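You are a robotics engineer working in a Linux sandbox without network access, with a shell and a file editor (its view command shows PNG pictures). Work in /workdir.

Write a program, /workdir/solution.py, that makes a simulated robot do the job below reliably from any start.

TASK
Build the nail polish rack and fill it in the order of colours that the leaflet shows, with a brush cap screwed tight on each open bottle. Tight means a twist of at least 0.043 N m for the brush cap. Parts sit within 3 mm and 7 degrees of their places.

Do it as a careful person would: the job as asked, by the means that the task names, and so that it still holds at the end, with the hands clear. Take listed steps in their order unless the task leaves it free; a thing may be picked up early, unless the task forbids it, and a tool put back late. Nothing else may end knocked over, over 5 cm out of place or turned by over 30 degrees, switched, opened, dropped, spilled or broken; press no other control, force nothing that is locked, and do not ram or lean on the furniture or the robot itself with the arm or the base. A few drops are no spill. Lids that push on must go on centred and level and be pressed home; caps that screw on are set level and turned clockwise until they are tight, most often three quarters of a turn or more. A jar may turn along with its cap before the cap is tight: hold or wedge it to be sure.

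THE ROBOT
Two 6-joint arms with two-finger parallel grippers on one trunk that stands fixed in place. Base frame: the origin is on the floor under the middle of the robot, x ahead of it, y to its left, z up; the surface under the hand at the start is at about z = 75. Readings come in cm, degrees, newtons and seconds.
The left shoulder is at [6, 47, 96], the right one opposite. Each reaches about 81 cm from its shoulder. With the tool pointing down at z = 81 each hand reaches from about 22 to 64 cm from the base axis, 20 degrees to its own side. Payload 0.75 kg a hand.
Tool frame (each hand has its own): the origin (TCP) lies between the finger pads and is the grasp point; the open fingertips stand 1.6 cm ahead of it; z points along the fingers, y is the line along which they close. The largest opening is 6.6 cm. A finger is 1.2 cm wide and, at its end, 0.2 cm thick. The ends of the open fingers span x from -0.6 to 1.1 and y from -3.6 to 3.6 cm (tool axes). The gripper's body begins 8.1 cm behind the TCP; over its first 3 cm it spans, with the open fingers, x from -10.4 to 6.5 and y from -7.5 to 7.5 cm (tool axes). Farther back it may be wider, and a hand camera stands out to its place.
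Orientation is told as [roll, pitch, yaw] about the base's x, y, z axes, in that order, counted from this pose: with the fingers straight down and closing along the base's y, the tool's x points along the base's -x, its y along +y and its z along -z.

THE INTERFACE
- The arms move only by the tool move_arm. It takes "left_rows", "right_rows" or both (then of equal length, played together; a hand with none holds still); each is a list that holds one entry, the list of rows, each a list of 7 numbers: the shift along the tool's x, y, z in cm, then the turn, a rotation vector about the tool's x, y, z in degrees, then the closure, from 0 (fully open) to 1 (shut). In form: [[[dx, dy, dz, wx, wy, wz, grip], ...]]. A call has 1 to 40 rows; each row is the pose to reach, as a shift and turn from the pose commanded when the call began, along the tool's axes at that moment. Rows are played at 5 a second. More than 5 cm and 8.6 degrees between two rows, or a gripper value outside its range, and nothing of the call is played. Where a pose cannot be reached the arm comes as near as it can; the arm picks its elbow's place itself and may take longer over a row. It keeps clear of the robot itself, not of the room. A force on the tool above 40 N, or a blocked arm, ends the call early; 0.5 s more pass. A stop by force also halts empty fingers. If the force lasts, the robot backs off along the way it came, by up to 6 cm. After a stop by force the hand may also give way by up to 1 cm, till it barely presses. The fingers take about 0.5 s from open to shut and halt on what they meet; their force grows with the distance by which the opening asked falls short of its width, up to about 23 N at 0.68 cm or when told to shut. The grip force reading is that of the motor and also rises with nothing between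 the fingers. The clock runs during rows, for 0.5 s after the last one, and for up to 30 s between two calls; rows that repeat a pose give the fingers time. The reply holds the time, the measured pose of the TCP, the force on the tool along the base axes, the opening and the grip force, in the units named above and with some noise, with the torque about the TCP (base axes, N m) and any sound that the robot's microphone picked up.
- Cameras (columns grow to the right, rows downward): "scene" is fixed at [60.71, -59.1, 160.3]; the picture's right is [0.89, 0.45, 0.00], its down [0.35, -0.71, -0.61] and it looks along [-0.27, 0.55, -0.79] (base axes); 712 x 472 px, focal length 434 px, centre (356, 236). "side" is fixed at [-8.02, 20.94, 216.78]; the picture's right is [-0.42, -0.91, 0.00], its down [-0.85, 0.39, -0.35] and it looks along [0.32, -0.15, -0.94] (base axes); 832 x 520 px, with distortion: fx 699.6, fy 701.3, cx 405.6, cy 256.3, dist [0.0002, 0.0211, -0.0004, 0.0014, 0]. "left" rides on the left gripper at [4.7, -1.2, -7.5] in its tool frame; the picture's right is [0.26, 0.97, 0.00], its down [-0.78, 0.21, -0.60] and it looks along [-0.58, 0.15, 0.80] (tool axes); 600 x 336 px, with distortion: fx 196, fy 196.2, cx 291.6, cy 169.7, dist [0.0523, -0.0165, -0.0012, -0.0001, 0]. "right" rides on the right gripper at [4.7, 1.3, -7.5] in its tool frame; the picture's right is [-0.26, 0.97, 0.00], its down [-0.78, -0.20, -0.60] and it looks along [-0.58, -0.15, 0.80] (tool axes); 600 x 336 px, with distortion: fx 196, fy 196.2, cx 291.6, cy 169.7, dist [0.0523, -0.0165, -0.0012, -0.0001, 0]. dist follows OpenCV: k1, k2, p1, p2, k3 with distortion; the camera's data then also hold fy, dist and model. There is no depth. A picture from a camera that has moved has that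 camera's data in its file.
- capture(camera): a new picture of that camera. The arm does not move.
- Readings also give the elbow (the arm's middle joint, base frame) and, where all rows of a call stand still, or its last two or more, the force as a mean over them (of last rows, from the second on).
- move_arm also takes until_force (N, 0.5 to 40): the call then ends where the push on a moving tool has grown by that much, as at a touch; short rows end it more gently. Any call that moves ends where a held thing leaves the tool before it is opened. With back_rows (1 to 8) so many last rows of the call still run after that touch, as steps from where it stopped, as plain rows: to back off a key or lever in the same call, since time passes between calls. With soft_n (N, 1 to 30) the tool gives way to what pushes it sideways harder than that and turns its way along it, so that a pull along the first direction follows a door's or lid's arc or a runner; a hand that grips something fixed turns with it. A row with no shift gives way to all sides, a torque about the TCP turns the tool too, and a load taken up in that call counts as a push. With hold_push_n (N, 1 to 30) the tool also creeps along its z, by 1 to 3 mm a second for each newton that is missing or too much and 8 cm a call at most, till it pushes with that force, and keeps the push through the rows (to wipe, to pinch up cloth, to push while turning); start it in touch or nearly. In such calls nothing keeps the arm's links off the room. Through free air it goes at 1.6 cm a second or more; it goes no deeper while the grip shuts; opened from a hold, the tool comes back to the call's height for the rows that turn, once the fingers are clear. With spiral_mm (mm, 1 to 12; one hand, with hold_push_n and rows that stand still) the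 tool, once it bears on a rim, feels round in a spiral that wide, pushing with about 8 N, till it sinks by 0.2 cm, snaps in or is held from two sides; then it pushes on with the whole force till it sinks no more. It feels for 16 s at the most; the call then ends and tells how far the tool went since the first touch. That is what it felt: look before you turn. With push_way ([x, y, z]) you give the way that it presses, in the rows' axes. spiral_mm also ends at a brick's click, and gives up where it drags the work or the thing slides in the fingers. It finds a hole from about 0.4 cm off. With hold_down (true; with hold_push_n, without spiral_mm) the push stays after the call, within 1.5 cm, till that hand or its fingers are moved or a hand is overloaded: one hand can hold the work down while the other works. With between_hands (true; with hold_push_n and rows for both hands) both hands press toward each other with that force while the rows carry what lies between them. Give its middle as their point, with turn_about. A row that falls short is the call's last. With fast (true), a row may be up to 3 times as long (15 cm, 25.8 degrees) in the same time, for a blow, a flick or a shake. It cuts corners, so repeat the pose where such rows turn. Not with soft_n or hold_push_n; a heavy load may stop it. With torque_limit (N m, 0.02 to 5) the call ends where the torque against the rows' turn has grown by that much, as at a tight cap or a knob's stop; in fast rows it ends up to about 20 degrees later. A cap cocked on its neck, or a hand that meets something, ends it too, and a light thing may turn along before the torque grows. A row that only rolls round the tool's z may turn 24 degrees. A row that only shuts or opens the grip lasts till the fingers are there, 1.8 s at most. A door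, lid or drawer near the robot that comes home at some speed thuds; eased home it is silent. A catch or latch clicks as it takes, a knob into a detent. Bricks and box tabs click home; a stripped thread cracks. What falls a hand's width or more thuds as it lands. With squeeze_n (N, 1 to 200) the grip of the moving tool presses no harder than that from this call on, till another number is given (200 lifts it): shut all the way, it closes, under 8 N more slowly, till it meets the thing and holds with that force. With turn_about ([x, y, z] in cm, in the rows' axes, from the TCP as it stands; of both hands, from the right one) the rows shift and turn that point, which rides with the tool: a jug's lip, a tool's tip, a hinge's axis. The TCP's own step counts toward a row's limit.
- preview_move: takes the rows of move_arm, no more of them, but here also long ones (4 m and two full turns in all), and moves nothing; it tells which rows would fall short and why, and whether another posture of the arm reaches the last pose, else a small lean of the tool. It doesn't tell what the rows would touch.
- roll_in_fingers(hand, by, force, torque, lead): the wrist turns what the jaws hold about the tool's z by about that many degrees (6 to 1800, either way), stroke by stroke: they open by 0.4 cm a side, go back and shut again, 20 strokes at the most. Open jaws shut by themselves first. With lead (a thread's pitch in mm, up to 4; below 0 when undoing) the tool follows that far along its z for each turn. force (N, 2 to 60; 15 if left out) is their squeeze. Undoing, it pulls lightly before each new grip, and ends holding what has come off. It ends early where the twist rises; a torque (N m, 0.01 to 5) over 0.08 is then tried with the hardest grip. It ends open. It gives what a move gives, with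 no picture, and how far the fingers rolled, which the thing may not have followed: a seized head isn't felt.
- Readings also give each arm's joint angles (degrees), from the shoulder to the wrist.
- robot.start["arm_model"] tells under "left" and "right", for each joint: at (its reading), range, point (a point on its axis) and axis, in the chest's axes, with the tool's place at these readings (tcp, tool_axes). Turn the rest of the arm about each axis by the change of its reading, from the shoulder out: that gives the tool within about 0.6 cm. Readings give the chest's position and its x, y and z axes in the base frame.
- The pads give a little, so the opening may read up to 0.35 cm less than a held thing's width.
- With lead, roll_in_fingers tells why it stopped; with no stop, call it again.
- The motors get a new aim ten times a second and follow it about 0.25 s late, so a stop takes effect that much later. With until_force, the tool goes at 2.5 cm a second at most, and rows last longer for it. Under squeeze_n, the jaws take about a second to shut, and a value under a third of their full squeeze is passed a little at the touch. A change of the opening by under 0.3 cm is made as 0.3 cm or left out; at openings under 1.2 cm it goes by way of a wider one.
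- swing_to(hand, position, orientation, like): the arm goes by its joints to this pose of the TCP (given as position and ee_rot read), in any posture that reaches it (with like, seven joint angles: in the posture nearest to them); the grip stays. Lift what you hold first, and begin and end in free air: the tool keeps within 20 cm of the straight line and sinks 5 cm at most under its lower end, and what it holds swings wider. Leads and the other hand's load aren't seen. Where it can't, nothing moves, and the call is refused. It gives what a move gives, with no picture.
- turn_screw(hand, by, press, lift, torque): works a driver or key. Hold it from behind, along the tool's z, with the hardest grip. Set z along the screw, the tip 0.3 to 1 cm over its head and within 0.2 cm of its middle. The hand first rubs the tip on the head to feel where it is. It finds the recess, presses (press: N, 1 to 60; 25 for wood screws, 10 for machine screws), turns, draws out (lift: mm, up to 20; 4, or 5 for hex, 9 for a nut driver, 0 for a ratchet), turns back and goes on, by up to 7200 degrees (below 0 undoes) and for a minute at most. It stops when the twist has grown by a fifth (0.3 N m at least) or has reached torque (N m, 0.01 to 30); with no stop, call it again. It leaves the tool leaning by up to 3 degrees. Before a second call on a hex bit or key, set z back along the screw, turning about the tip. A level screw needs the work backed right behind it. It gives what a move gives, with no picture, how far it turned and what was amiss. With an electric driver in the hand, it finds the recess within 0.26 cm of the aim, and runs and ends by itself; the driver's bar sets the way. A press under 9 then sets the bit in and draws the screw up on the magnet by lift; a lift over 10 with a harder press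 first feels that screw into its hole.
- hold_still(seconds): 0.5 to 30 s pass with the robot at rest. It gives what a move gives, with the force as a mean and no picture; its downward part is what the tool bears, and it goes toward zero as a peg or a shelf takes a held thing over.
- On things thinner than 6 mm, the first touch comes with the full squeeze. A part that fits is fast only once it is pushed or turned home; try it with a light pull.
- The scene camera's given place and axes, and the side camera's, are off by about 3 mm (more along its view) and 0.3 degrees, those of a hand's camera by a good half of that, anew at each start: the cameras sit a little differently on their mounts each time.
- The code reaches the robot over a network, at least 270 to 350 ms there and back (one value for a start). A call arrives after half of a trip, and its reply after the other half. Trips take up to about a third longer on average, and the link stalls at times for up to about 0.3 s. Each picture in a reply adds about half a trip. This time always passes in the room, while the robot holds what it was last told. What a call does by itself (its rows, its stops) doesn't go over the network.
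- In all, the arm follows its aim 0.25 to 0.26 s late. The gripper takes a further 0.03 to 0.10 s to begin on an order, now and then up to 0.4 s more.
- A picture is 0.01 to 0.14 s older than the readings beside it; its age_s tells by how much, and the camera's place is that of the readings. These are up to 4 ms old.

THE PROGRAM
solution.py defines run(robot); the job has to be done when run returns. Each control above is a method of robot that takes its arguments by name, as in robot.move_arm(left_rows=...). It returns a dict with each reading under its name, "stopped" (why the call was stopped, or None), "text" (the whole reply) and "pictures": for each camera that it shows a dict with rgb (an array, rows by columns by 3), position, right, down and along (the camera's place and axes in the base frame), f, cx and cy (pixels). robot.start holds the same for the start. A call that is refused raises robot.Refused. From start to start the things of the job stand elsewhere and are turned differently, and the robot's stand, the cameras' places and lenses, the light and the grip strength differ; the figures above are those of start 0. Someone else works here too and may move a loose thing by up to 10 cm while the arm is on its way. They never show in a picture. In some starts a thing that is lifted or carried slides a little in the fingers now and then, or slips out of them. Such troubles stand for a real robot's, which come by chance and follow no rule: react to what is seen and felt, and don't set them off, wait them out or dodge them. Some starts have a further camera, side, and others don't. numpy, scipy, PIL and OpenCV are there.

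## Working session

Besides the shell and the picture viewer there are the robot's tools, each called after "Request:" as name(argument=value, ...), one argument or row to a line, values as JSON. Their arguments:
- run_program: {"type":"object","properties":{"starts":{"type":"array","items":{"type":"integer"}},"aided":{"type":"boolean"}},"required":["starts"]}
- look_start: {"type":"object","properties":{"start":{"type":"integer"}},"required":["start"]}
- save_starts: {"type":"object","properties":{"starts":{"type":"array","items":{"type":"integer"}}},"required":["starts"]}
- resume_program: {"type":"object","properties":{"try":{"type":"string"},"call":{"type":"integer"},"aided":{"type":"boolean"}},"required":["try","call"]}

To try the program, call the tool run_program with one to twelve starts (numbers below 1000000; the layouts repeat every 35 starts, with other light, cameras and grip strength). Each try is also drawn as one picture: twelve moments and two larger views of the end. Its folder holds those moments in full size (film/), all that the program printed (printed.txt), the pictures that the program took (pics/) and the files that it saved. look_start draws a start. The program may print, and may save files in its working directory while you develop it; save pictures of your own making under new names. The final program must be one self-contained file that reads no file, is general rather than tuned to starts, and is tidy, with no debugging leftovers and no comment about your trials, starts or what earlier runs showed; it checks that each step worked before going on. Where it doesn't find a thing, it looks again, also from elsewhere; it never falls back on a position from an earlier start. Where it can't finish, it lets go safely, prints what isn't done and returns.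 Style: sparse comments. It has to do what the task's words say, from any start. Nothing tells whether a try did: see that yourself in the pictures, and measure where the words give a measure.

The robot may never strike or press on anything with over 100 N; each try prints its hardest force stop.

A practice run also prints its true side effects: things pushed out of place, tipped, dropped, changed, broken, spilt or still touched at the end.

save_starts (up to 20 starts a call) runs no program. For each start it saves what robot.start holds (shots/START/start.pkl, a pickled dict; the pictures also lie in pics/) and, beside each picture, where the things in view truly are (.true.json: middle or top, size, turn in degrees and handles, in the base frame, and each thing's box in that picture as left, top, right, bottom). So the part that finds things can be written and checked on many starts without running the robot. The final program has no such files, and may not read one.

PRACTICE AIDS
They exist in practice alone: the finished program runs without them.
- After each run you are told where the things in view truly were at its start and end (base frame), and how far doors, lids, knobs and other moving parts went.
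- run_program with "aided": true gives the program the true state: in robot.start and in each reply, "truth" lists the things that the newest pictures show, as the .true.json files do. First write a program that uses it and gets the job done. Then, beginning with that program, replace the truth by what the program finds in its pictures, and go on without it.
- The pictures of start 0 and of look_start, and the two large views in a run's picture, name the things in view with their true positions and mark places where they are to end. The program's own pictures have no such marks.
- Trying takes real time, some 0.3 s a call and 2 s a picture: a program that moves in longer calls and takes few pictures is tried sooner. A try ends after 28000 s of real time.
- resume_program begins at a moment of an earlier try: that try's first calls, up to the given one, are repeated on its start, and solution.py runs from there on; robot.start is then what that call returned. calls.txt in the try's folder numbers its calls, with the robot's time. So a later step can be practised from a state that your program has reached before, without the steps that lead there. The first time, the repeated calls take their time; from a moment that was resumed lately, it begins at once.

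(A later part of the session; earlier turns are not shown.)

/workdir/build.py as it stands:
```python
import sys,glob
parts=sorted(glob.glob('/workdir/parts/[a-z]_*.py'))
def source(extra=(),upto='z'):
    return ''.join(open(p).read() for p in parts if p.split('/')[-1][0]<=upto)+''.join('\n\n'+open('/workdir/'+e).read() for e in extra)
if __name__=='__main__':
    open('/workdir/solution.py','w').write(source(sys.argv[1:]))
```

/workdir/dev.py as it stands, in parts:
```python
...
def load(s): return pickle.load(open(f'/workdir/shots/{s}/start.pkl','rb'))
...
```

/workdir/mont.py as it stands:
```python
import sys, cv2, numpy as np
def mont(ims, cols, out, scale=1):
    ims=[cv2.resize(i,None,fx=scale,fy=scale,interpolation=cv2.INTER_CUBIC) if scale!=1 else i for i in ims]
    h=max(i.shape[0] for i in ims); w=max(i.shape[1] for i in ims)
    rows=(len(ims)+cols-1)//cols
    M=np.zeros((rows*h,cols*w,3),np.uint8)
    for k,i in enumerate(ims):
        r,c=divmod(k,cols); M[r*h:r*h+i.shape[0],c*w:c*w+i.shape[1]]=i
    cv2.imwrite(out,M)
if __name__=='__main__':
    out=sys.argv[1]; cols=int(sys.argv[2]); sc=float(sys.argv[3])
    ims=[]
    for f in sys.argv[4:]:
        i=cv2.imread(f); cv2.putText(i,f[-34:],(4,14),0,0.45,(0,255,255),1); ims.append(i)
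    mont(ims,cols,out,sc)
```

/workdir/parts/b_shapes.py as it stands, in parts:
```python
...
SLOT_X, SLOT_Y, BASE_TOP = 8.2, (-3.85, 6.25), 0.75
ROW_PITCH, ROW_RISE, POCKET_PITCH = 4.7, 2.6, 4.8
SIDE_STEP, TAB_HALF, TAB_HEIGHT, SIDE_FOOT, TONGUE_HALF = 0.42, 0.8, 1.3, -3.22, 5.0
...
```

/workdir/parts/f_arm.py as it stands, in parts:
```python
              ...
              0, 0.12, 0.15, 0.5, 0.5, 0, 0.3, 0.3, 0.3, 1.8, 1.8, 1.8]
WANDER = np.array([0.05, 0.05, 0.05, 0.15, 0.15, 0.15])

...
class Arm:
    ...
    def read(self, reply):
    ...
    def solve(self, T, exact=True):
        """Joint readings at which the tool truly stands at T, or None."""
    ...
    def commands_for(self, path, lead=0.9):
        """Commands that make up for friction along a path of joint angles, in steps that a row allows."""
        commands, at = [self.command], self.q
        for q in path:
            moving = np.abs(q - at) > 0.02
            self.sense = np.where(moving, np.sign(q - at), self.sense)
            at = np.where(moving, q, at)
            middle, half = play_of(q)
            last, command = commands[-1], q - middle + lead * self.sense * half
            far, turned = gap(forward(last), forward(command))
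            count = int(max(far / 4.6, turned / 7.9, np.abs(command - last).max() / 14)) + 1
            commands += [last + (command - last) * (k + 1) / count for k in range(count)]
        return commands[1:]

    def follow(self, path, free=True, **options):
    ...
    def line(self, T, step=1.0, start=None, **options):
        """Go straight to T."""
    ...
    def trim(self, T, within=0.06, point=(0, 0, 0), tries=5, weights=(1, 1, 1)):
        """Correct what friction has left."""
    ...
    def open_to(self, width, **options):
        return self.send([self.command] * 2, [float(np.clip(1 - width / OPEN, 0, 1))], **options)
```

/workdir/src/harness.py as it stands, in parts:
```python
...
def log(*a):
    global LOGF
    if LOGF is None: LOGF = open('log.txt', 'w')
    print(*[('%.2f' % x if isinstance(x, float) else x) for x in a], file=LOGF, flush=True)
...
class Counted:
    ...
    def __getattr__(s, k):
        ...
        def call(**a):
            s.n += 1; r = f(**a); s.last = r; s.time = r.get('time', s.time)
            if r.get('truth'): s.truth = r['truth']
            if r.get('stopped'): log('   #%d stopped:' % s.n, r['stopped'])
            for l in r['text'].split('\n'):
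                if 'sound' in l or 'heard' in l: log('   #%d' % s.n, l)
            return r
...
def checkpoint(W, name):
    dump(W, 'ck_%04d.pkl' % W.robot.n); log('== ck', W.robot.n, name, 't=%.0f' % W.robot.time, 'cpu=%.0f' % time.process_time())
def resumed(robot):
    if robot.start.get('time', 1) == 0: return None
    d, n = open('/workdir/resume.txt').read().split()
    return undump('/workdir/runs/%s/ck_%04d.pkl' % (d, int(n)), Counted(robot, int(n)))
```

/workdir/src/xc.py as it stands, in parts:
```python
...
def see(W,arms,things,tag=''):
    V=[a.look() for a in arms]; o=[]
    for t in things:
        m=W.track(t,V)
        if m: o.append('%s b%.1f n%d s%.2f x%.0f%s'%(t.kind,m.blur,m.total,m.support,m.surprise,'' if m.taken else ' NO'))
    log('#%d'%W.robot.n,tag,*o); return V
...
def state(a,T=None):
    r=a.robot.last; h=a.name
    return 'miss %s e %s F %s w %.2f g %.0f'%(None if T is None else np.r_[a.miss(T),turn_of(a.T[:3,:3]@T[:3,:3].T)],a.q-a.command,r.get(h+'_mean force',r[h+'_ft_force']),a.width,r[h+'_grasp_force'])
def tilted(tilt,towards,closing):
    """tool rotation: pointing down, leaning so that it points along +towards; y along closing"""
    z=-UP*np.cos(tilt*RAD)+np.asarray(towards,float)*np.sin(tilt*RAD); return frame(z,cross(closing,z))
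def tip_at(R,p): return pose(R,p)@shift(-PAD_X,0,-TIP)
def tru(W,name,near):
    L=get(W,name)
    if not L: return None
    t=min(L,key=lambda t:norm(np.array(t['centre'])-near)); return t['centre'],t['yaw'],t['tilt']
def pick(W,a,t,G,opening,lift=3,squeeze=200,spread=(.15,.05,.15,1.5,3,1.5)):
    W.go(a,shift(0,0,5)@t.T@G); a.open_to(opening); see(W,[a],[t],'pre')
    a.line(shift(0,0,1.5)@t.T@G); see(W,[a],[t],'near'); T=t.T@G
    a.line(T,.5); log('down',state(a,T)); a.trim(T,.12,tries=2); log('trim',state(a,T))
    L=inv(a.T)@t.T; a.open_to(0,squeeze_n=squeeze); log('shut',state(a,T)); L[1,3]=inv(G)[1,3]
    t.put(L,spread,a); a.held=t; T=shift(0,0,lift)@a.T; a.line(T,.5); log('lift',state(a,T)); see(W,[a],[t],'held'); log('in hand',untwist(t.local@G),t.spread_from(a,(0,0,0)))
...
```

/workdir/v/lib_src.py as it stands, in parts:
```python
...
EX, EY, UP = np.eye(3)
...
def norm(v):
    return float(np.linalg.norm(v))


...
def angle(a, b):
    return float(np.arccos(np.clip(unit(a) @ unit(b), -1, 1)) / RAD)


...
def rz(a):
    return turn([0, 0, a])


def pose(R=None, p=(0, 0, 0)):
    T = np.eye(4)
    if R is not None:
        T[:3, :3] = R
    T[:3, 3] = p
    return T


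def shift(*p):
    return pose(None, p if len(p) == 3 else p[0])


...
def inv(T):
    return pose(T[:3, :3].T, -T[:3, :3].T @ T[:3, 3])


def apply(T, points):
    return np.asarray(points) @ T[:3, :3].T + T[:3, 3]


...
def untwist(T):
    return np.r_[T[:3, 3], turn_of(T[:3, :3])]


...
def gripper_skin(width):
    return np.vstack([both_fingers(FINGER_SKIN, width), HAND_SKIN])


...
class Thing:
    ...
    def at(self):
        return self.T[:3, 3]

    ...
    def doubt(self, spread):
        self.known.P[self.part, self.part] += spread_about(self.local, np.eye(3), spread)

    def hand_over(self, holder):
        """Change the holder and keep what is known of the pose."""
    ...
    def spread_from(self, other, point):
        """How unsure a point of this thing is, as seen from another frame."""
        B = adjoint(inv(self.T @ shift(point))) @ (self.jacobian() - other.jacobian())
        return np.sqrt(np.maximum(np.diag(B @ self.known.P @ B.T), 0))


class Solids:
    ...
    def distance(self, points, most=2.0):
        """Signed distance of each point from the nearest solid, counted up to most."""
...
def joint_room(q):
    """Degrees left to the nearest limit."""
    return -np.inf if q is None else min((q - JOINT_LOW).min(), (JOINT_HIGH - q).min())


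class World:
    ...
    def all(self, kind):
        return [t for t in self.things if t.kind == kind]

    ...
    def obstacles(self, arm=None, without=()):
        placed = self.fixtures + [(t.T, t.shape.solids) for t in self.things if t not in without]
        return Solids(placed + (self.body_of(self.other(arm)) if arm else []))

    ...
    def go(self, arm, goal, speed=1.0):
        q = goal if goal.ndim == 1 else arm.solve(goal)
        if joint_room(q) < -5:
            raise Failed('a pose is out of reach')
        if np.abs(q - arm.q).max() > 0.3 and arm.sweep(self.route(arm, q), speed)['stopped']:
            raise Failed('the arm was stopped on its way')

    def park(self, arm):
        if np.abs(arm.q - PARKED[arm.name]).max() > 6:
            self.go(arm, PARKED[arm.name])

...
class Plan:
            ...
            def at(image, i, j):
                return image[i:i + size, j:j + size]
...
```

```bash
cd /workdir && d=$(ls -d runs/* | tail -n 1); echo $d; cut -c1-220 $d/log.txt
```

```text
runs/009_start0
#59  base b12.9 n111 s0.93 x1 tray b0.9 n39 s0.97 x2
[-40.88  16.23 126.99  21.31  24.37 115.93] [-56.98  29.66 103.    19.58  38.15 104.71]
#62 pre side b2.4 n80 s0.69 x2
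#64 near side b1.0 n82 s0.58 x3
down miss [-0.03  0.12 -0.02  0.12 -0.17 -0.02] e [-0.15  0.15 -0.02 -0.3   0.26  0.18] F [-1.0, 0.1, 3.8] w 2.41 g 0
trim miss [ 0.01 -0.03 -0.09 -0.    0.04 -0.05] e [-0.16  0.34  0.4  -0.02  0.3  -0.13] F [-7.3, 5.6, 2.4] w 2.41 g 0
shut miss [-0.   -0.05 -0.12 -0.13  0.27 -0.18] e [-0.04  0.38  0.33 -0.68  0.28  0.67] F [-7.52, 6.16, 3.43] w 0.51 g 22
lift miss [-0.09  0.07 -0.4   0.41  0.96 -0.1 ] e [ 0.04  1.67  0.55 -0.   -0.04 -0.18] F [0.5, -0.8, -8.6] w 0.51 g 23
#69 held side b4.8 n35 s0.86 x0
in hand [ 0.01  0.01 -0.17  0.18 -0.58  0.01] [0.02 0.03 0.05 0.63 0.17 0.24]
true ([36.6, 26.2, 82.7], -89.0, 1) [36.64 26.24 82.73] -89.24
#71  base b1.4 n113 s0.95 x1 side b0.6 n36 s0.89 x1
spread [0.02 0.05 0.05 0.43 0.15 0.19] [ 0.03  0.02 -0.14  0.22 -0.06 -0.13]
#74  base b1.5 n243 s0.94 x2 side b0.5 n157 s0.71 x5
spread [0.02 0.03 0.03 0.18 0.13 0.14] [ 0.04  0.01 -0.17  0.19  0.07 -0.13]
hover miss [-0.07  0.04 -0.01  0.15 -0.15  0.37] e [-0.33  0.21 -0.01  0.26  0.24  0.18] F [-0.9, 1.3, 4.4] w 0.51 g 23
#77  base b0.7 n224 s0.92 x4 side b0.4 n149 s0.91 x6
spread [0.01 0.02 0.02 0.14 0.12 0.12] [ 0.04  0.01 -0.16  0.26  0.12 -0.17]
true ([35.4, 12.1, 81.5], -89.0, 0) [35.44 11.98 81.45] -88.41
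== ck 77 hover t=162 cpu=1
trim [-0.06 -0.15  1.47 -0.42  0.17 -0.03] miss None e [-0.32  0.4   0.01 -0.01  0.34  0.17] F [-3.4, 2.4, 4.1] w 0.51 g 23
trim [ 0.02  0.04  1.51  0.11  0.01 -0.18] miss None e [-0.34  0.25 -0.05 -0.21  0.46  0.65] F [-2.1, 0.7, 4.4] w 0.51 g 23
trim [ 0.03  0.04  1.37  0.12  0.01 -0.18] miss None e [-0.36  0.35 -0.07  0.24  0.33  0.52] F [-1.9, 1.2, 3.5] w 0.51 g 23
down 0.80 [ 0.15  0.12  1.03  0.12 -0.18 -0.43] miss None e [-0.09  0.02 -0.22 -0.52  0.29  0.78] F [-1.9, 0.0, 7.5] w 0.51 g 23
down 0.30 [ 0.16  0.05  0.47  0.67  0.05 -0.67] miss None e [-0.18  0.04  0.03  0.53  0.11 -0.15] F [1.2, -1.2, 5.5] w 0.51 g 23
down -0.20 [ 0.16  0.11  0.13  0.58 -0.05 -0.6 ] miss None e [-0.36 -0.15 -0.05  0.24  0.29  0.15] F [-2.0, -2.2, 12.7] w 0.51 g 23
down -1 [ 0.19  0.18  0.07  0.83 -0.32 -0.38] miss None e [-0.34 -1.17  0.04  0.14  0.89  0.17] F [-8.4, 8.1, 21.4] w 0.51 g 24
down -2 [ 0.2   0.42 -0.66  1.28 -0.39 -0.4 ] miss None e [-0.26 -1.46  0.02  0.67  0.97 -0.11] F [-6.3, 7.6, 22.3] w 0.51 g 23
#87  base b3.9 n167 s0.91 x3 side b6.2 n93 s0.82 x9
[-0.    0.03  0.16 -0.14  1.01  0.58] true ([35.6, 11.9, 79.9], -89.0, 0) ([34.5, 3.7, 75.7], -89.0, 0)
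true ([35.8, 11.7, 79.9], -90.0, 0) ([34.6, 3.6, 75.7], -90.0, 0)
```

```bash
cd /workdir && ls runs/009_start0/pics | grep png | tr '\n' ' '; python3 mont.py v/a.png 2 1.5 $(ls runs/009_start0/pics/*.png | tail -n 5 | head -n 4); python3 -c "
import pickle
L=pickle.load(open('runs/005_start26/log.pkl','rb')); L=L[1] if isinstance(L,tuple) else L
print(L[3][3]['text']); print(L[3][3].keys())"
```

```text
071_left.png 077_left.png 081_left.png 083_left.png 089_left.png 091_left.png 094_left.png 095_right.png 097_left.png 098_right.png 108_left.png 109_right.png 114_left.png time: 9.8
left_position: [41.91, 2.44, 88.29]
left_ee_rot: [1.8, 1.5, 0.1]
left_ft_force: [-8.2, 10.1, 0.1]
left_wrist_torque: [-0.2, -0.11, 0.03]
left_grip_width: 6.59
left_grasp_force: 0.1
left_joint angles: [51.1, 55.3, 0.0, 34.7, 0.1, 92.4, 51.1]
left_elbow: [23.62, 25.18, 108.2]
right_position: [30.02, -30.05, 99.16]
right_ee_rot: [-1.0, 1.5, 0.0]
right_ft_force: [6.7, 4.4, 1.1]
right_wrist_torque: [-0.13, 0.13, 0.03]
right_grip_width: 6.59
right_grasp_force: 0.0
right_joint angles: [35.1, -9.4, 0.0, 113.7, 0.1, 77.5, 35.0]
right_elbow: [6.81, -46.39, 126.59]
left joints allow a turn about the tool's z of: [220.0, -120.0]
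chest position: [-0.01, -0.01, 95.99]
chest axes: [[1.0, 0.0, 0.0], [0.0, 1.0, 0.0], [0.0, 0.0, 1.0]]
dict_keys(['stopped', 'text', 'time', 'left_position', 'left_ee_rot', 'left_ft_force', 'left_wrist_torque', 'left_grip_width', 'left_grasp_force', 'left_joint angles', 'left_elbow', 'right_position', 'right_ee_rot', 'right_ft_force', 'right_wrist_torque', 'right_grip_width', 'right_grasp_force', 'right_joint angles', 'right_elbow', "left joints allow a turn about the tool's z of", 'chest position', 'chest axes'])
```

View /workdir/v/a.png

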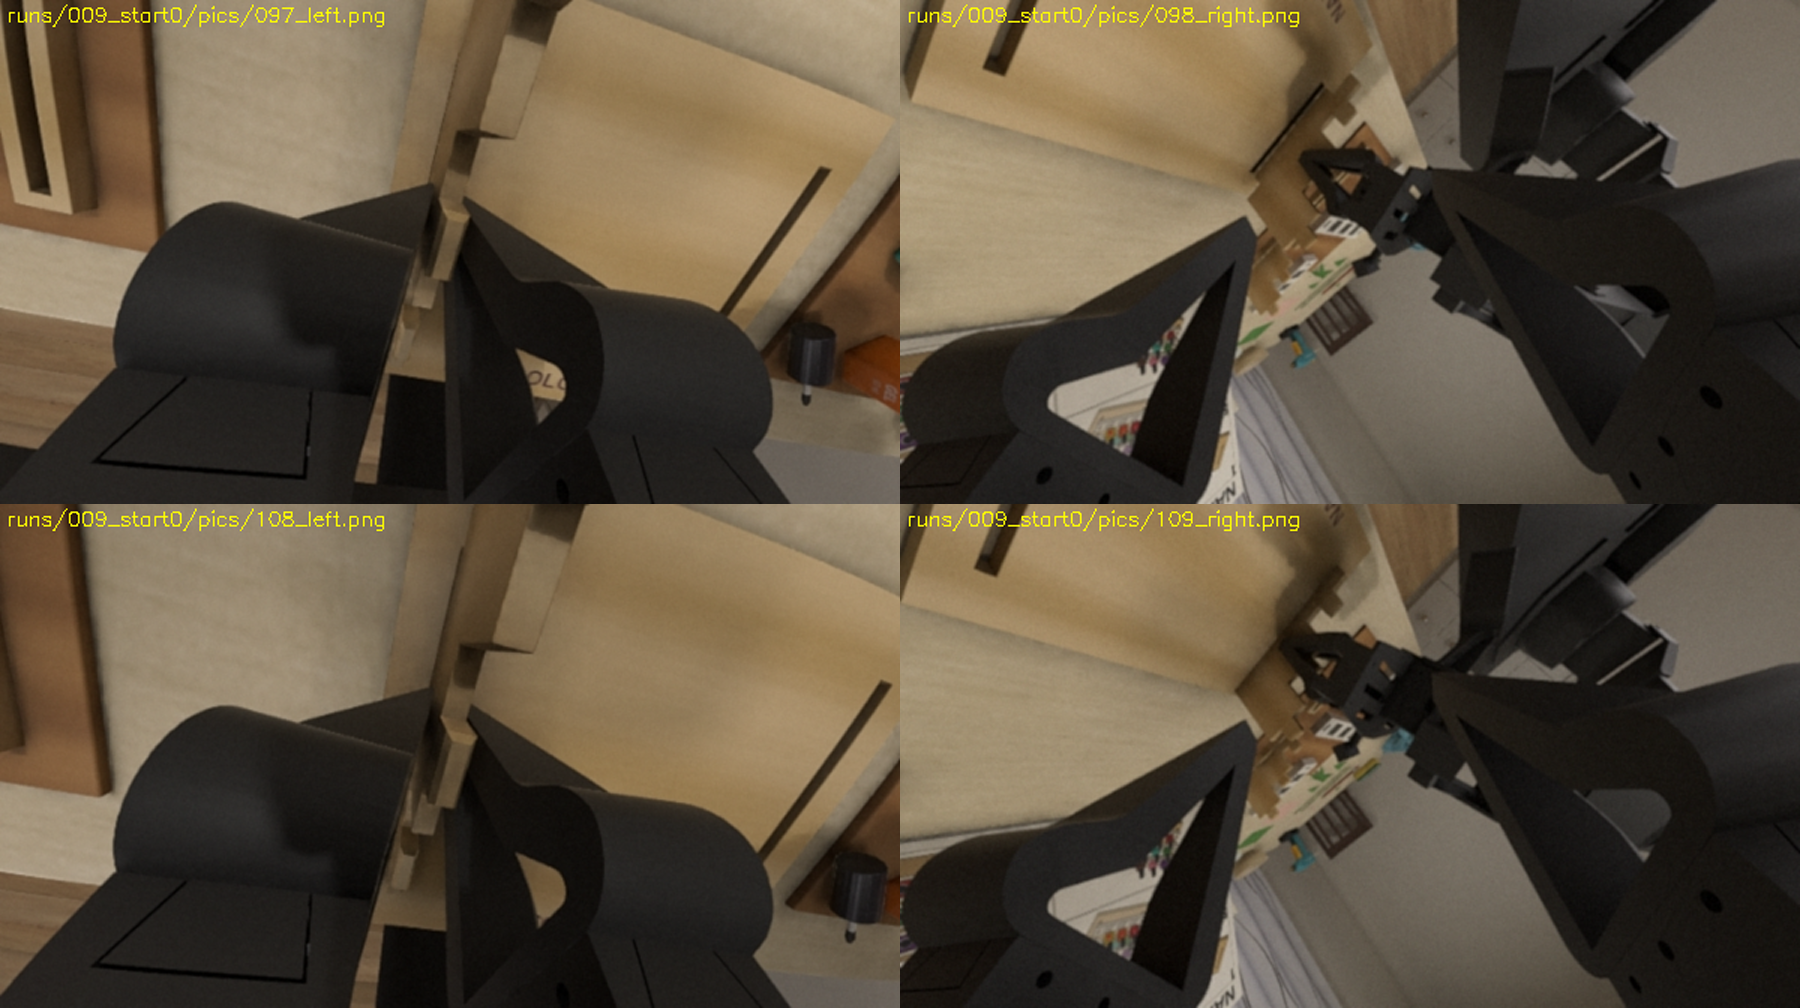

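```bash
cd /workdir && head -n 3 runs/009_start0/calls.txt; tail -n 2 runs/009_start0/calls.txt; python3 - <<'E'
s=open('src/harness.py').read()
s=s.replace("""                if 'sound' in l or 'heard' in l: log('   #%d' % s.n, l)""","""                if l and not l.startswith(('time','left_','right_','left joints','right joints','chest','truth')) and k!='capture': log('   #%d' % s.n, l[:400])""")
open('src/harness.py','w').write(s)
s=open('parts/f_arm.py').read()
s=s.replace("moving = np.abs(q - at) > 0.02\n","moving = np.abs(q - at) > np.where((q - at) * self.sense > 0, 0, NOT_WORTH_TURNING)\n")
s=s.replace("last, command = commands[-1], q - middle","last, command = commands[-1], at - middle")
s=s.replace("WANDER = np","NOT_WORTH_TURNING = np.array([0.05, 0.06, 0.08, 0.15, 0.12, 0.3])\nWANDER = np")
open('parts/f_arm.py','w').write(s)
E
cat >> src/xc.py <<'E'
def insert(W,a,t,goal,depth,point,name,push=1.0,watch=None,over=.5,width=None,ref=None):
    base=W.base; ref=ref or base; arms=[a]+([watch] if watch else []); marks=[base]+[x for x in W.things if x.holder is base]
    T=lambda h:shift(0,0,h)@ref.T@goal@inv(t.local)
    rel=lambda:untwist(shift(-np.array(point))@inv(ref.T@goal)@t.T@shift(point))
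    W.go(a,T(depth+3)); see(W,arms,marks+[t]); a.line(T(depth+over+.3),.4); see(W,arms,marks+[t]); log('hover',rel(),'spread',t.spread_from(ref,point))
    for k in range(4):
        if norm(rel()[:2])<.05 and norm(rel()[3:])<.6: break
        a.trim(T(rel()[2]-.08),.04,tries=1); log('trim',rel())
    checkpoint(W,'hover '+name); T0=a.T; h0=rel()[2]; last=0
    for h in(depth-.4,0,-push):
        a.follow([a.solve(shift(0,0,-s)@T0) for s in np.linspace(last,h0-h,5)[1:]],free=False); last=h0-h; log('down',h,rel(),state(a))
    t.doubt((.1,.1,.2,2,3,1)); base.doubt((.2,.2,0,0,0,1)); see(W,arms,marks+[t]); log(rel(),'true',tru(W,name,t.at),tru(W,'polish rack base',base.at))
    a.line(shift(0,0,.05)@a.T); t.hand_over(base); a.held=None; a.open_to(width or a.width+1); a.line(shift(0,0,6)@a.T); t.doubt((.1,.1,.1,1,1,1)); base.doubt((.2,.2,0,0,0,1))
    see(W,arms,[base]+marks[1:]+[t]); log('end',rel(),'true',tru(W,name,t.at),tru(W,'polish rack base',base.at)); checkpoint(W,'placed '+name)
def best(W,a,t,goal,Gs,w):
    S=W.obstacles(a,[t]); o=[]
    for G in Gs:
        qs=[a.solve(t.T@G),a.solve(goal@G)]; c=min(S.distance(apply(T@G,gripper_skin(w))).min() for T in(t.T,goal))
        o.append((min(joint_room(qs[0]),joint_room(qs[1]),15)/15+min(c,.3)*5-angle((goal@G)[:3,2],-UP)/200,c,G,qs))
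    b=max(o,key=lambda x:x[0]); log('grasp',b[0],b[1],b[3],angle((t.T@b[2])[:3,2],-UP),angle((goal@b[2])[:3,2],-UP)); return b[2]
E
cat > src/x3.py <<'E'
def run(robot):
    W=resumed(robot); a=W.arms['left']; b=W.arms['right']; base=W.base
    insert(W,a,W.s,W.goal,1.2,(0,0,-4.4),'stepped side'); W.park(b)
    s=[t for t in W.all('side') if t is not W.s][0]; goal=shift(SLOT_X,1.2,BASE_TOP-SIDE_FOOT); s.doubt((.1,.1,.1,1,1,1))
    G=best(W,a,s,base.T@goal,[tip_at(tilted(k,EY,c*EX),(0,0.3,-1.8)) for k in range(-45,50,5) for c in(1,-1)],2)
    pick(W,a,s,G,2.4); insert(W,a,s,goal,1.2,(0,0,-4.4),'stepped side')
    for row in(1,0,-1):
        t=min([t for t in W.all('tier') if t.holder is None],key=lambda t:t.at[0]); t.doubt((.1,.1,.1,1,1,1))
        goal=shift(0,1.2+row*ROW_PITCH,BASE_TOP-SIDE_FOOT+.15+SIDE_STEP+row*ROW_RISE+.8)
        if (t.T[:3,0]@base.T[:3,0])<0: goal=goal@pose(rz(180))
        G=best(W,a,t,base.T@goal,[tip_at(tilted(k,EX,c*EY),(0,0,-.3)) for k in range(-45,50,5) for c in(1,-1)],4.8)
        pick(W,a,t,G,5.6); insert(W,a,t,goal,1.4,(0,0,-.8),'pocket tier',width=4.7)
    W.park(a); checkpoint(W,'rack')
E
python3 build.py src/harness.py src/xc.py src/x3.py; echo "009_start0 77" > resume.txt
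```

```text
1 4.4 s move_arm
2 7.8 s move_arm
3 11.5 s move_arm
90 181.3 s move_arm
91 181.7 s capture
```

Request:
resume_program(
  try="009_start0",
  call=77,
  aided=true,
)

```text
start 0: the program ran to its end; ended at 359 s after 116 calls; force stops 0; side effects: none; picture: runs/010_start0/film.png
truly, at the start (base frame, cm): polish rack base middle [45.8, 4.4, 75.7], turned -94.0 degrees; stepped side middle [36.7, 26.3, 80.1], turned -89.0 degrees; stepped side middle [51.9, 26.5, 80.1], turned -89.0 degrees; pocket tier middle [32.2, 46.2, 76.4], turned -100.0 degrees; pocket tier middle [43.6, 41.4, 76.4], turned -89.0 degrees; pocket tier middle [61.9, 42.1, 76.3], turned 9.0 degrees; polish bottle middle [64.7, -28.7, 76.3], turned -128.0 degrees; polish bottle middle [32.4, -16.6, 79.1], turned -138.0 degrees; polish bottle middle [29.7, -27.0, 79.1], turned -17.0 degrees; polish bottle middle [48.7, -10.7, 79.1], turned 122.0 degrees; polish bottle middle [39.3, -14.2, 78.0], turned 162.0 degrees; polish bottle middle [34.9, -34.3, 79.1], turned 93.0 degrees; polish bottle middle [42.3, -38.0, 78.0], turned 32.0 degrees; polish bottle middle [51.6, -26.6, 78.0], turned -70.0 degrees; polish bottle middle [44.8, -23.2, 78.0], turned -4.0 degrees; brush cap middle [57.3, -4.9, 75.9], turned 126.0 degrees
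truly, at the end (base frame, cm): polish rack base middle [34.5, 3.8, 75.7], turned -89.0 degrees; stepped side middle [35.6, 16.5, 76.8], turned 89.0 degrees; stepped side middle [36.2, -0.4, 76.8], turned 143.0 degrees; pocket tier middle [40.3, 5.2, 77.9], turned -90.0 degrees; pocket tier middle [35.9, 3.6, 77.9], turned -91.0 degrees; pocket tier middle [30.5, 3.5, 77.9], turned 90.0 degrees; polish bottle middle [64.7, -28.7, 76.3], turned -128.0 degrees; polish bottle middle [32.4, -16.6, 79.1], turned -138.0 degrees; polish bottle middle [29.7, -27.0, 79.1], turned -17.0 degrees; polish bottle middle [48.7, -10.7, 79.1], turned 122.0 degrees; polish bottle middle [39.3, -14.2, 78.0], turned 162.0 degrees; polish bottle middle [34.9, -34.3, 79.1], turned 93.0 degrees; polish bottle middle [42.3, -38.0, 78.0], turned 32.0 degrees; polish bottle middle [51.6, -26.6, 78.0], turned -70.0 degrees; polish bottle middle [44.8, -23.2, 78.0], turned -4.0 degrees; brush cap middle [57.3, -4.9, 75.9], turned 126.0 degrees
```

```bash
cd /workdir && d=$(ls -d runs/* | tail -n 1); echo $d; sed -E 's/ (base|side|tier|tray) b/ \1/g' $d/log.txt | grep -v -E '^(shut|lift|#.*(pre|near))' | cut -c1-170
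```

```text
runs/010_start0
#79  base0.6 n119 s0.96 x1 side0.4 n35 s0.90 x1
#81  base0.6 n112 s0.95 x1 side0.4 n36 s0.86 x0
hover [ 0.08  0.01  2.41  0.33 -0.16 -0.12] spread [0.01 0.02 0.03 0.14 0.11 0.11]
trim [ 0.03 -0.07  2.29 -0.42 -0.26 -0.26]
trim [0.04 0.13 2.33 0.33 0.09 0.12]
trim [ 0.07  0.03  2.3   0.13 -0.02  0.09]
trim [ 0.07 -0.03  2.27  0.01 -0.04 -0.11]
== ck 85 hover stepped side t=173 cpu=0
down 0.80 [ 0.3   0.07  1.15  0.15 -0.42 -0.61] miss None e [-0.14 -0.14 -0.2  -0.64  0.23  0.89] F [-0.4, -0.1, 10.3] w 0.51 g 23
down 0 [ 0.5   0.23  1.1   0.82 -0.85 -0.65] miss None e [-0.29 -1.09 -0.19 -0.22  0.52  0.58] F [-3.9, 1.2, 21.4] w 0.51 g 23
down -1.00 [ 0.58  0.35  0.53  1.08 -1.22 -0.55] miss None e [-0.2  -1.68 -0.09 -0.18  0.57  0.53] F [-6.7, 8.8, 22.8] w 0.51 g 23
#89  base3.7 n111 s0.86 x0 side6.0 n24 s0.79 x4
[ 0.5   0.26  0.79  0.55  0.81 -0.14] true ([35.7, 11.6, 80.9], -89.0, 0) ([34.5, 3.8, 75.7], -89.0, 0)
#93  base2.7 n131 s0.91 x1 side2.4 n66 s0.73 x0
end [ 0.59  0.31  0.83  0.4   0.43 -0.65] true ([35.7, 11.5, 80.9], -90.0, 0) ([34.5, 3.8, 75.7], -89.0, 0)
== ck 93 placed stepped side t=184 cpu=0
grasp 2.21 1.19 [array([-28.98,  30.29, 103.75,  24.99,  23.17, -53.33]), array([-68.48,  53.53,  58.47,  26.86,  58.61, -84.4 ])] 24.45 25.00
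down miss [ 0.02  0.17  0.01 -0.09 -0.18  0.13] e [ 0.34  0.21 -0.01 -0.37  0.35  0.18] F [1.2, -1.3, 5.5] w 2.41 g 0
trim miss [ 0.   -0.06 -0.09  0.19 -0.18  0.07] e [ 0.21  2.44  0.5  -0.06  0.09 -0.44] F [-3.0, 1.9, -5.7] w 2.41 g 0
#105 held side3.7 n47 s0.83 x1
in hand [-0.13  0.03 -0.06 -0.37 -0.71 -0.37] [0.02 0.06 0.1  1.2  0.22 0.27]
#107  base1.2 n53 s0.83 x1 side1.7 n82 s0.22 x7 NO side0.5 n47 s0.84 x1
#109  base0.6 n38 s0.74 x2 side1.9 n46 s0.31 x8 NO side0.4 n48 s0.76 x1
hover [-0.01 -0.05  1.98 -0.12 -0.21  0.11] spread [0.02 0.08 0.09 0.96 0.19 0.2 ]
trim [ 0.01 -0.02  1.87  0.11 -0.06 -0.02]
== ck 110 hover stepped side t=218 cpu=1
down 0.80 [ 0.21  0.1   1.29  0.64 -0.12 -0.26] miss None e [ 0.02  0.16 -0.57 -0.3   0.69  0.34] F [0.5, -1.2, 7.2] w 0.51 g 23
down 0 [ 0.42  0.19  1.22  0.76 -0.57 -0.47] miss None e [-0.25 -0.48 -0.75 -0.45  0.89  0.76] F [-2.5, -1.7, 16.5] w 0.51 g 23
down -1.00 [ 0.73  0.34  1.18  1.23 -1.35 -0.65] miss None e [-0.26 -1.44 -0.65 -0.28  0.82  0.84] F [-4.1, 0.8, 20.3] w 0.51 g 23
#114  base4.0 n17 s0.92 x2 side3.5 n27 s0.67 x6 side4.1 n47 s0.80 x1
[ 0.64  0.44  1.03  1.4   0.04 -0.92] true ([36.1, -5.1, 80.9], -89.0, 0) ([34.5, 3.8, 75.7], -89.0, 0)
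#118  base2.4 n56 s0.47 x11 NO side4.0 n100 s0.75 x12 side2.2 n124 s0.31 x3 NO
end [ 0.64  0.53  1.05  1.56  0.02 -0.84] true ([36.1, -0.4, 76.8], 72.0, 90) ([34.5, 3.8, 75.7], -89.0, 0)
== ck 118 placed stepped side t=229 cpu=1
grasp 2.50 0.52 [array([ -1.35,  10.99, 141.43,   0.45,  25.39, -84.58]), array([ -51.91,   44.62,   60.85,   -0.12,   71.76, -145.78])] 0.37 0.00
down miss [0.03 0.04 0.02 0.29 0.03 0.02] e [ 0.    0.1  -0.13 -0.16  0.18  0.18] F [3.1, 1.5, 5.9] w 5.64 g 0
trim miss [0.03 0.04 0.02 0.29 0.03 0.02] e [ 0.    0.1  -0.13 -0.16  0.18  0.18] F [3.1, 1.5, 5.9] w 5.64 g 0
#127 held tier3.9 n137 s0.86 x0
in hand [ 0.04  0.01  0.01  0.54  0.28 -0.08] [0.01 0.01 0.02 0.45 0.16 0.12]
#129  base1.3 n27 s0.94 x6 side0.5 n6 s0.62 x0 NO tier0.4 n137 s0.84 x2
#131  base0.5 n23 s1.00 x6 side0.7 n18 s0.83 x2 tier0.3 n137 s0.42 x6 NO
hover [-0.   -0.    2.02  0.11  0.04 -0.23] spread [0.05 0.04 0.04 0.35 0.17 0.16]
== ck 131 hover pocket tier t=254 cpu=1
down 1.00 [ 0.06  0.01  1.37  0.03  0.01 -0.37] miss None e [ 0.16  0.21 -0.61  0.08  0.89 -0.01] F [1.0, -3.0, 6.0] w 4.11 g 22
down 0 [ 0.06 -0.02  0.43  0.14 -0.09 -0.47] miss None e [ 0.12 -0.01 -0.3   0.18  0.67 -0.13] F [2.4, -2.7, 6.7] w 4.11 g 23
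down -1.00 [ 0.03 -0.07 -0.95 -0.07  0.09 -0.57] miss None e [ 0.15  0.35 -0.22  0.1   0.5  -0.05] F [1.9, -2.3, 4.0] w 4.11 g 23
#135  base2.7 n37 s0.80 x2 side1.5 n69 s0.30 x2 NO tier3.6 n117 s0.39 x2 NO
[ 0.04 -0.23 -1.    0.01  0.02 -1.06] true ([40.2, 4.1, 82.7], -90.0, 24) ([34.5, 3.8, 75.7], -89.0, 0)
#139  base2.1 n45 s0.61 x9 side1.9 n73 s0.19 x1 NO tier3.2 n130 s0.37 x6 NO
end [ 0.   -0.27 -1.07  0.15  0.29 -1.18] true ([40.2, 5.2, 78.1], -90.0, 1) ([34.5, 3.8, 75.7], -89.0, 0)
== ck 139 placed pocket tier t=265 cpu=2
grasp -2.51 -0.67 [array([ 10.84,  30.99, 115.29, -45.98,  48.74, -47.75]), array([-46.7 ,  29.69, 103.95, -52.78,  27.27, -96.61])] 34.92 35.00
down miss [-0.13  0.05 -0.08  0.37  0.47  0.2 ] e [-0.23  0.18  0.54  0.62 -0.08 -0.18] F [-5.0, -0.5, 5.4] w 5.61 g 0
trim miss [-0.03  0.01 -0.1   0.29 -0.15 -0.1 ] e [-0.32  0.22  0.7   0.68 -0.31 -0.02] F [-3.5, -1.0, 2.9] w 5.61 g 0
#149 held tier4.2 n134 s0.75 x0
in hand [ 0.01  0.   -0.1   0.13  0.24 -0.11] [0.01 0.01 0.02 0.51 0.17 0.11]
#151  base2.1 n20 s0.80 x20 tier4.6 n62 s0.32 x2 NO side0.9 n20 s0.19 x3 NO side2.4 n16 s0.17 x0 NO tier0.4 n135 s0.77 x1
#153  base0.6 n24 s0.72 x2 tier5.5 n69 s0.39 x11 NO side0.9 n27 s0.37 x5 NO side2.9 n25 s0.14 x1 NO tier0.4 n135 s0.72 x0
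hover [-0.19 -0.17  2.15  0.06 -0.13 -0.19] spread [0.06 0.04 0.04 0.34 0.18 0.2 ]
trim [-0.13  0.01  2.   -0.04  0.26  0.04]
trim [ 0.08  0.02  1.97  0.05 -0.06 -0.  ]
trim [ 0.1   0.12  1.92  0.22 -0.04  0.31]
trim [-0.09 -0.14  1.85 -0.3   0.1  -0.34]
== ck 157 hover pocket tier t=296 cpu=2
down 1.00 [-0.15  0.08  1.14  0.1   0.05 -0.05] miss None e [-0.05  0.01  0.05  0.8  -0.13 -0.33] F [1.5, -1.2, 4.2] w 4.11 g 23
down 0 [-0.21 -0.18 -0.04 -0.27  0.45 -0.39] miss None e [ 0.13  0.13  0.07  1.29  0.22 -0.76] F [-0.4, 0.9, 3.4] w 4.11 g 24
down -1.00 [-0.13 -0.16 -1.04 -0.36  0.34 -0.35] miss None e [ 0.14  0.23 -0.07  1.14  0.26 -0.75] F [-1.1, 1.8, 4.1] w 4.11 g 23
#161  base3.2 n30 s0.65 x1 tier9.8 n36 s0.31 x22 NO side1.9 n47 s0.18 x0 NO side3.8 n14 s0.25 x2 NO tier4.0 n123 s0.77 x0
[-0.16 -0.37 -1.09 -0.31  0.3  -0.56] true ([35.2, 3.8, 80.0], -90.0, 1) ([34.5, 3.8, 75.7], -89.0, 0)
#165  base2.4 n43 s0.56 x5 tier4.3 n121 s0.49 x19 NO side0.8 n78 s0.24 x1 NO side2.4 n56 s0.23 x3 NO tier2.0 n187 s0.19 x12 NO
end [-0.13 -0.26 -1.05  0.13  0.38 -0.75] true ([35.2, 3.7, 77.9], -91.0, 0) ([34.5, 3.8, 75.7], -89.0, 0)
== ck 165 placed pocket tier t=306 cpu=2
grasp -3.16 -0.75 [array([ -6.45,  48.75,  68.85,   4.63,  53.19, -20.32]), array([ -63.24,   45.09,   71.17,    4.51,   69.86, -158.47])] 7.61 10.00
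down miss [-0.13 -0.21 -0.09 -0.49  0.16  0.49] e [-0.23  0.28  0.01  0.1   0.26  0.18] F [-1.9, 0.4, 3.6] w 5.61 g 0
trim miss [ 0.16  0.01  0.05  0.41 -0.26  0.03] e [ 0.05  0.44  0.51  0.09 -0.28  0.07] F [-3.9, 1.1, 2.0] w 5.61 g 0
#176 held tier4.0 n132 s0.89 x1
in hand [ 0.27  0.02 -0.08  1.18  0.33 -0.17] [0.02 0.01 0.02 0.44 0.16 0.13]
#178  tier7.2 n31 s0.34 x7 NO tier3.2 n62 s0.48 x6 NO tier0.4 n132 s0.86 x0
#180  base1.4 n17 s0.90 x5 tier10.8 n11 s0.53 x14 NO tier3.9 n44 s0.39 x9 NO tier0.3 n132 s0.89 x0
hover [ 0.12 -0.23  2.17 -0.01 -0.29  0.47] spread [0.09 0.04 0.05 0.31 0.19 0.18]
trim [ 0.13  0.07  1.9   0.05 -0.39  0.25]
trim [ 0.05  0.06  1.69 -0.06  0.11 -0.16]
trim [-0.1  -0.02  1.93 -0.05  0.11 -0.16]
trim [-0.11 -0.08  1.88 -0.06  0.22 -0.16]
== ck 184 hover pocket tier t=342 cpu=3
down 1.00 [-0.12 -0.08  1.08 -0.06  0.22 -0.16] miss None e [-0.16  0.2  -0.04  0.09  0.18 -0.25] F [0.9, -2.8, 3.9] w 4.11 g 23
down 0 [-0.17 -0.08  0.06  0.05  0.13 -0.25] miss None e [-0.17  0.39 -0.37  0.05  0.44 -0.15] F [0.1, -1.0, 3.3] w 4.11 g 22
down -1.00 [-0.27 -0.1  -0.42 -0.18  0.62 -0.27] miss None e [-0.19 -0.35 -0.07  0.07  0.35 -0.26] F [-2.0, -0.7, 8.4] w 4.11 g 23
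#188  base3.6 n24 s0.76 x5 tier5.1 n44 s0.52 x4 side0.7 n23 s0.44 x8 NO tier3.7 n117 s0.88 x0
[-0.36 -0.02 -0.28 -0.15  0.77 -0.37] true ([30.5, 3.5, 78.0], 90.0, 1) ([34.5, 3.8, 75.7], -89.0, 0)
#192  base2.4 n24 s0.85 x3 tier6.0 n45 s0.24 x18 NO tier1.0 n95 s0.19 x5 NO side0.6 n27 s0.26 x0 NO tier1.9 n126 s0.48 x12 NO
end [-0.36  0.02 -0.32 -0.05  0.8  -0.3 ] true ([30.5, 3.5, 77.9], 90.0, 0) ([34.5, 3.8, 75.7], -89.0, 0)
== ck 192 placed pocket tier t=353 cpu=3
== ck 193 rack t=359 cpu=3
```

```bash
cd /workdir && ls && wc -l parts/* src/* *.py
```

```text
build.py
dev.py
lib.py
lst.py
mont.py
old
ov.py
parts
pics
resume.txt
runs
shots
solution.py
src
start0
t.py
v
   178 parts/a_math.py
   157 parts/b_shapes.py
    58 parts/c_gripper.py
   136 parts/d_filter.py
   245 parts/e_vision.py
   184 parts/f_arm.py
   139 parts/g_world.py
    70 parts/h_find.py
    50 src/exp2.py
    57 src/exp3.py
    40 src/exp4.py
    43 src/harness.py
    35 src/kin.py
    62 src/vis0.py
    51 src/x1.py
    16 src/x2.py
    13 src/x3.py
    79 src/xc.py
     6 build.py
    20 dev.py
    28 lib.py
    12 lst.py
    15 mont.py
    15 ov.py
  1308 solution.py
    11 t.py
  3028 total
```

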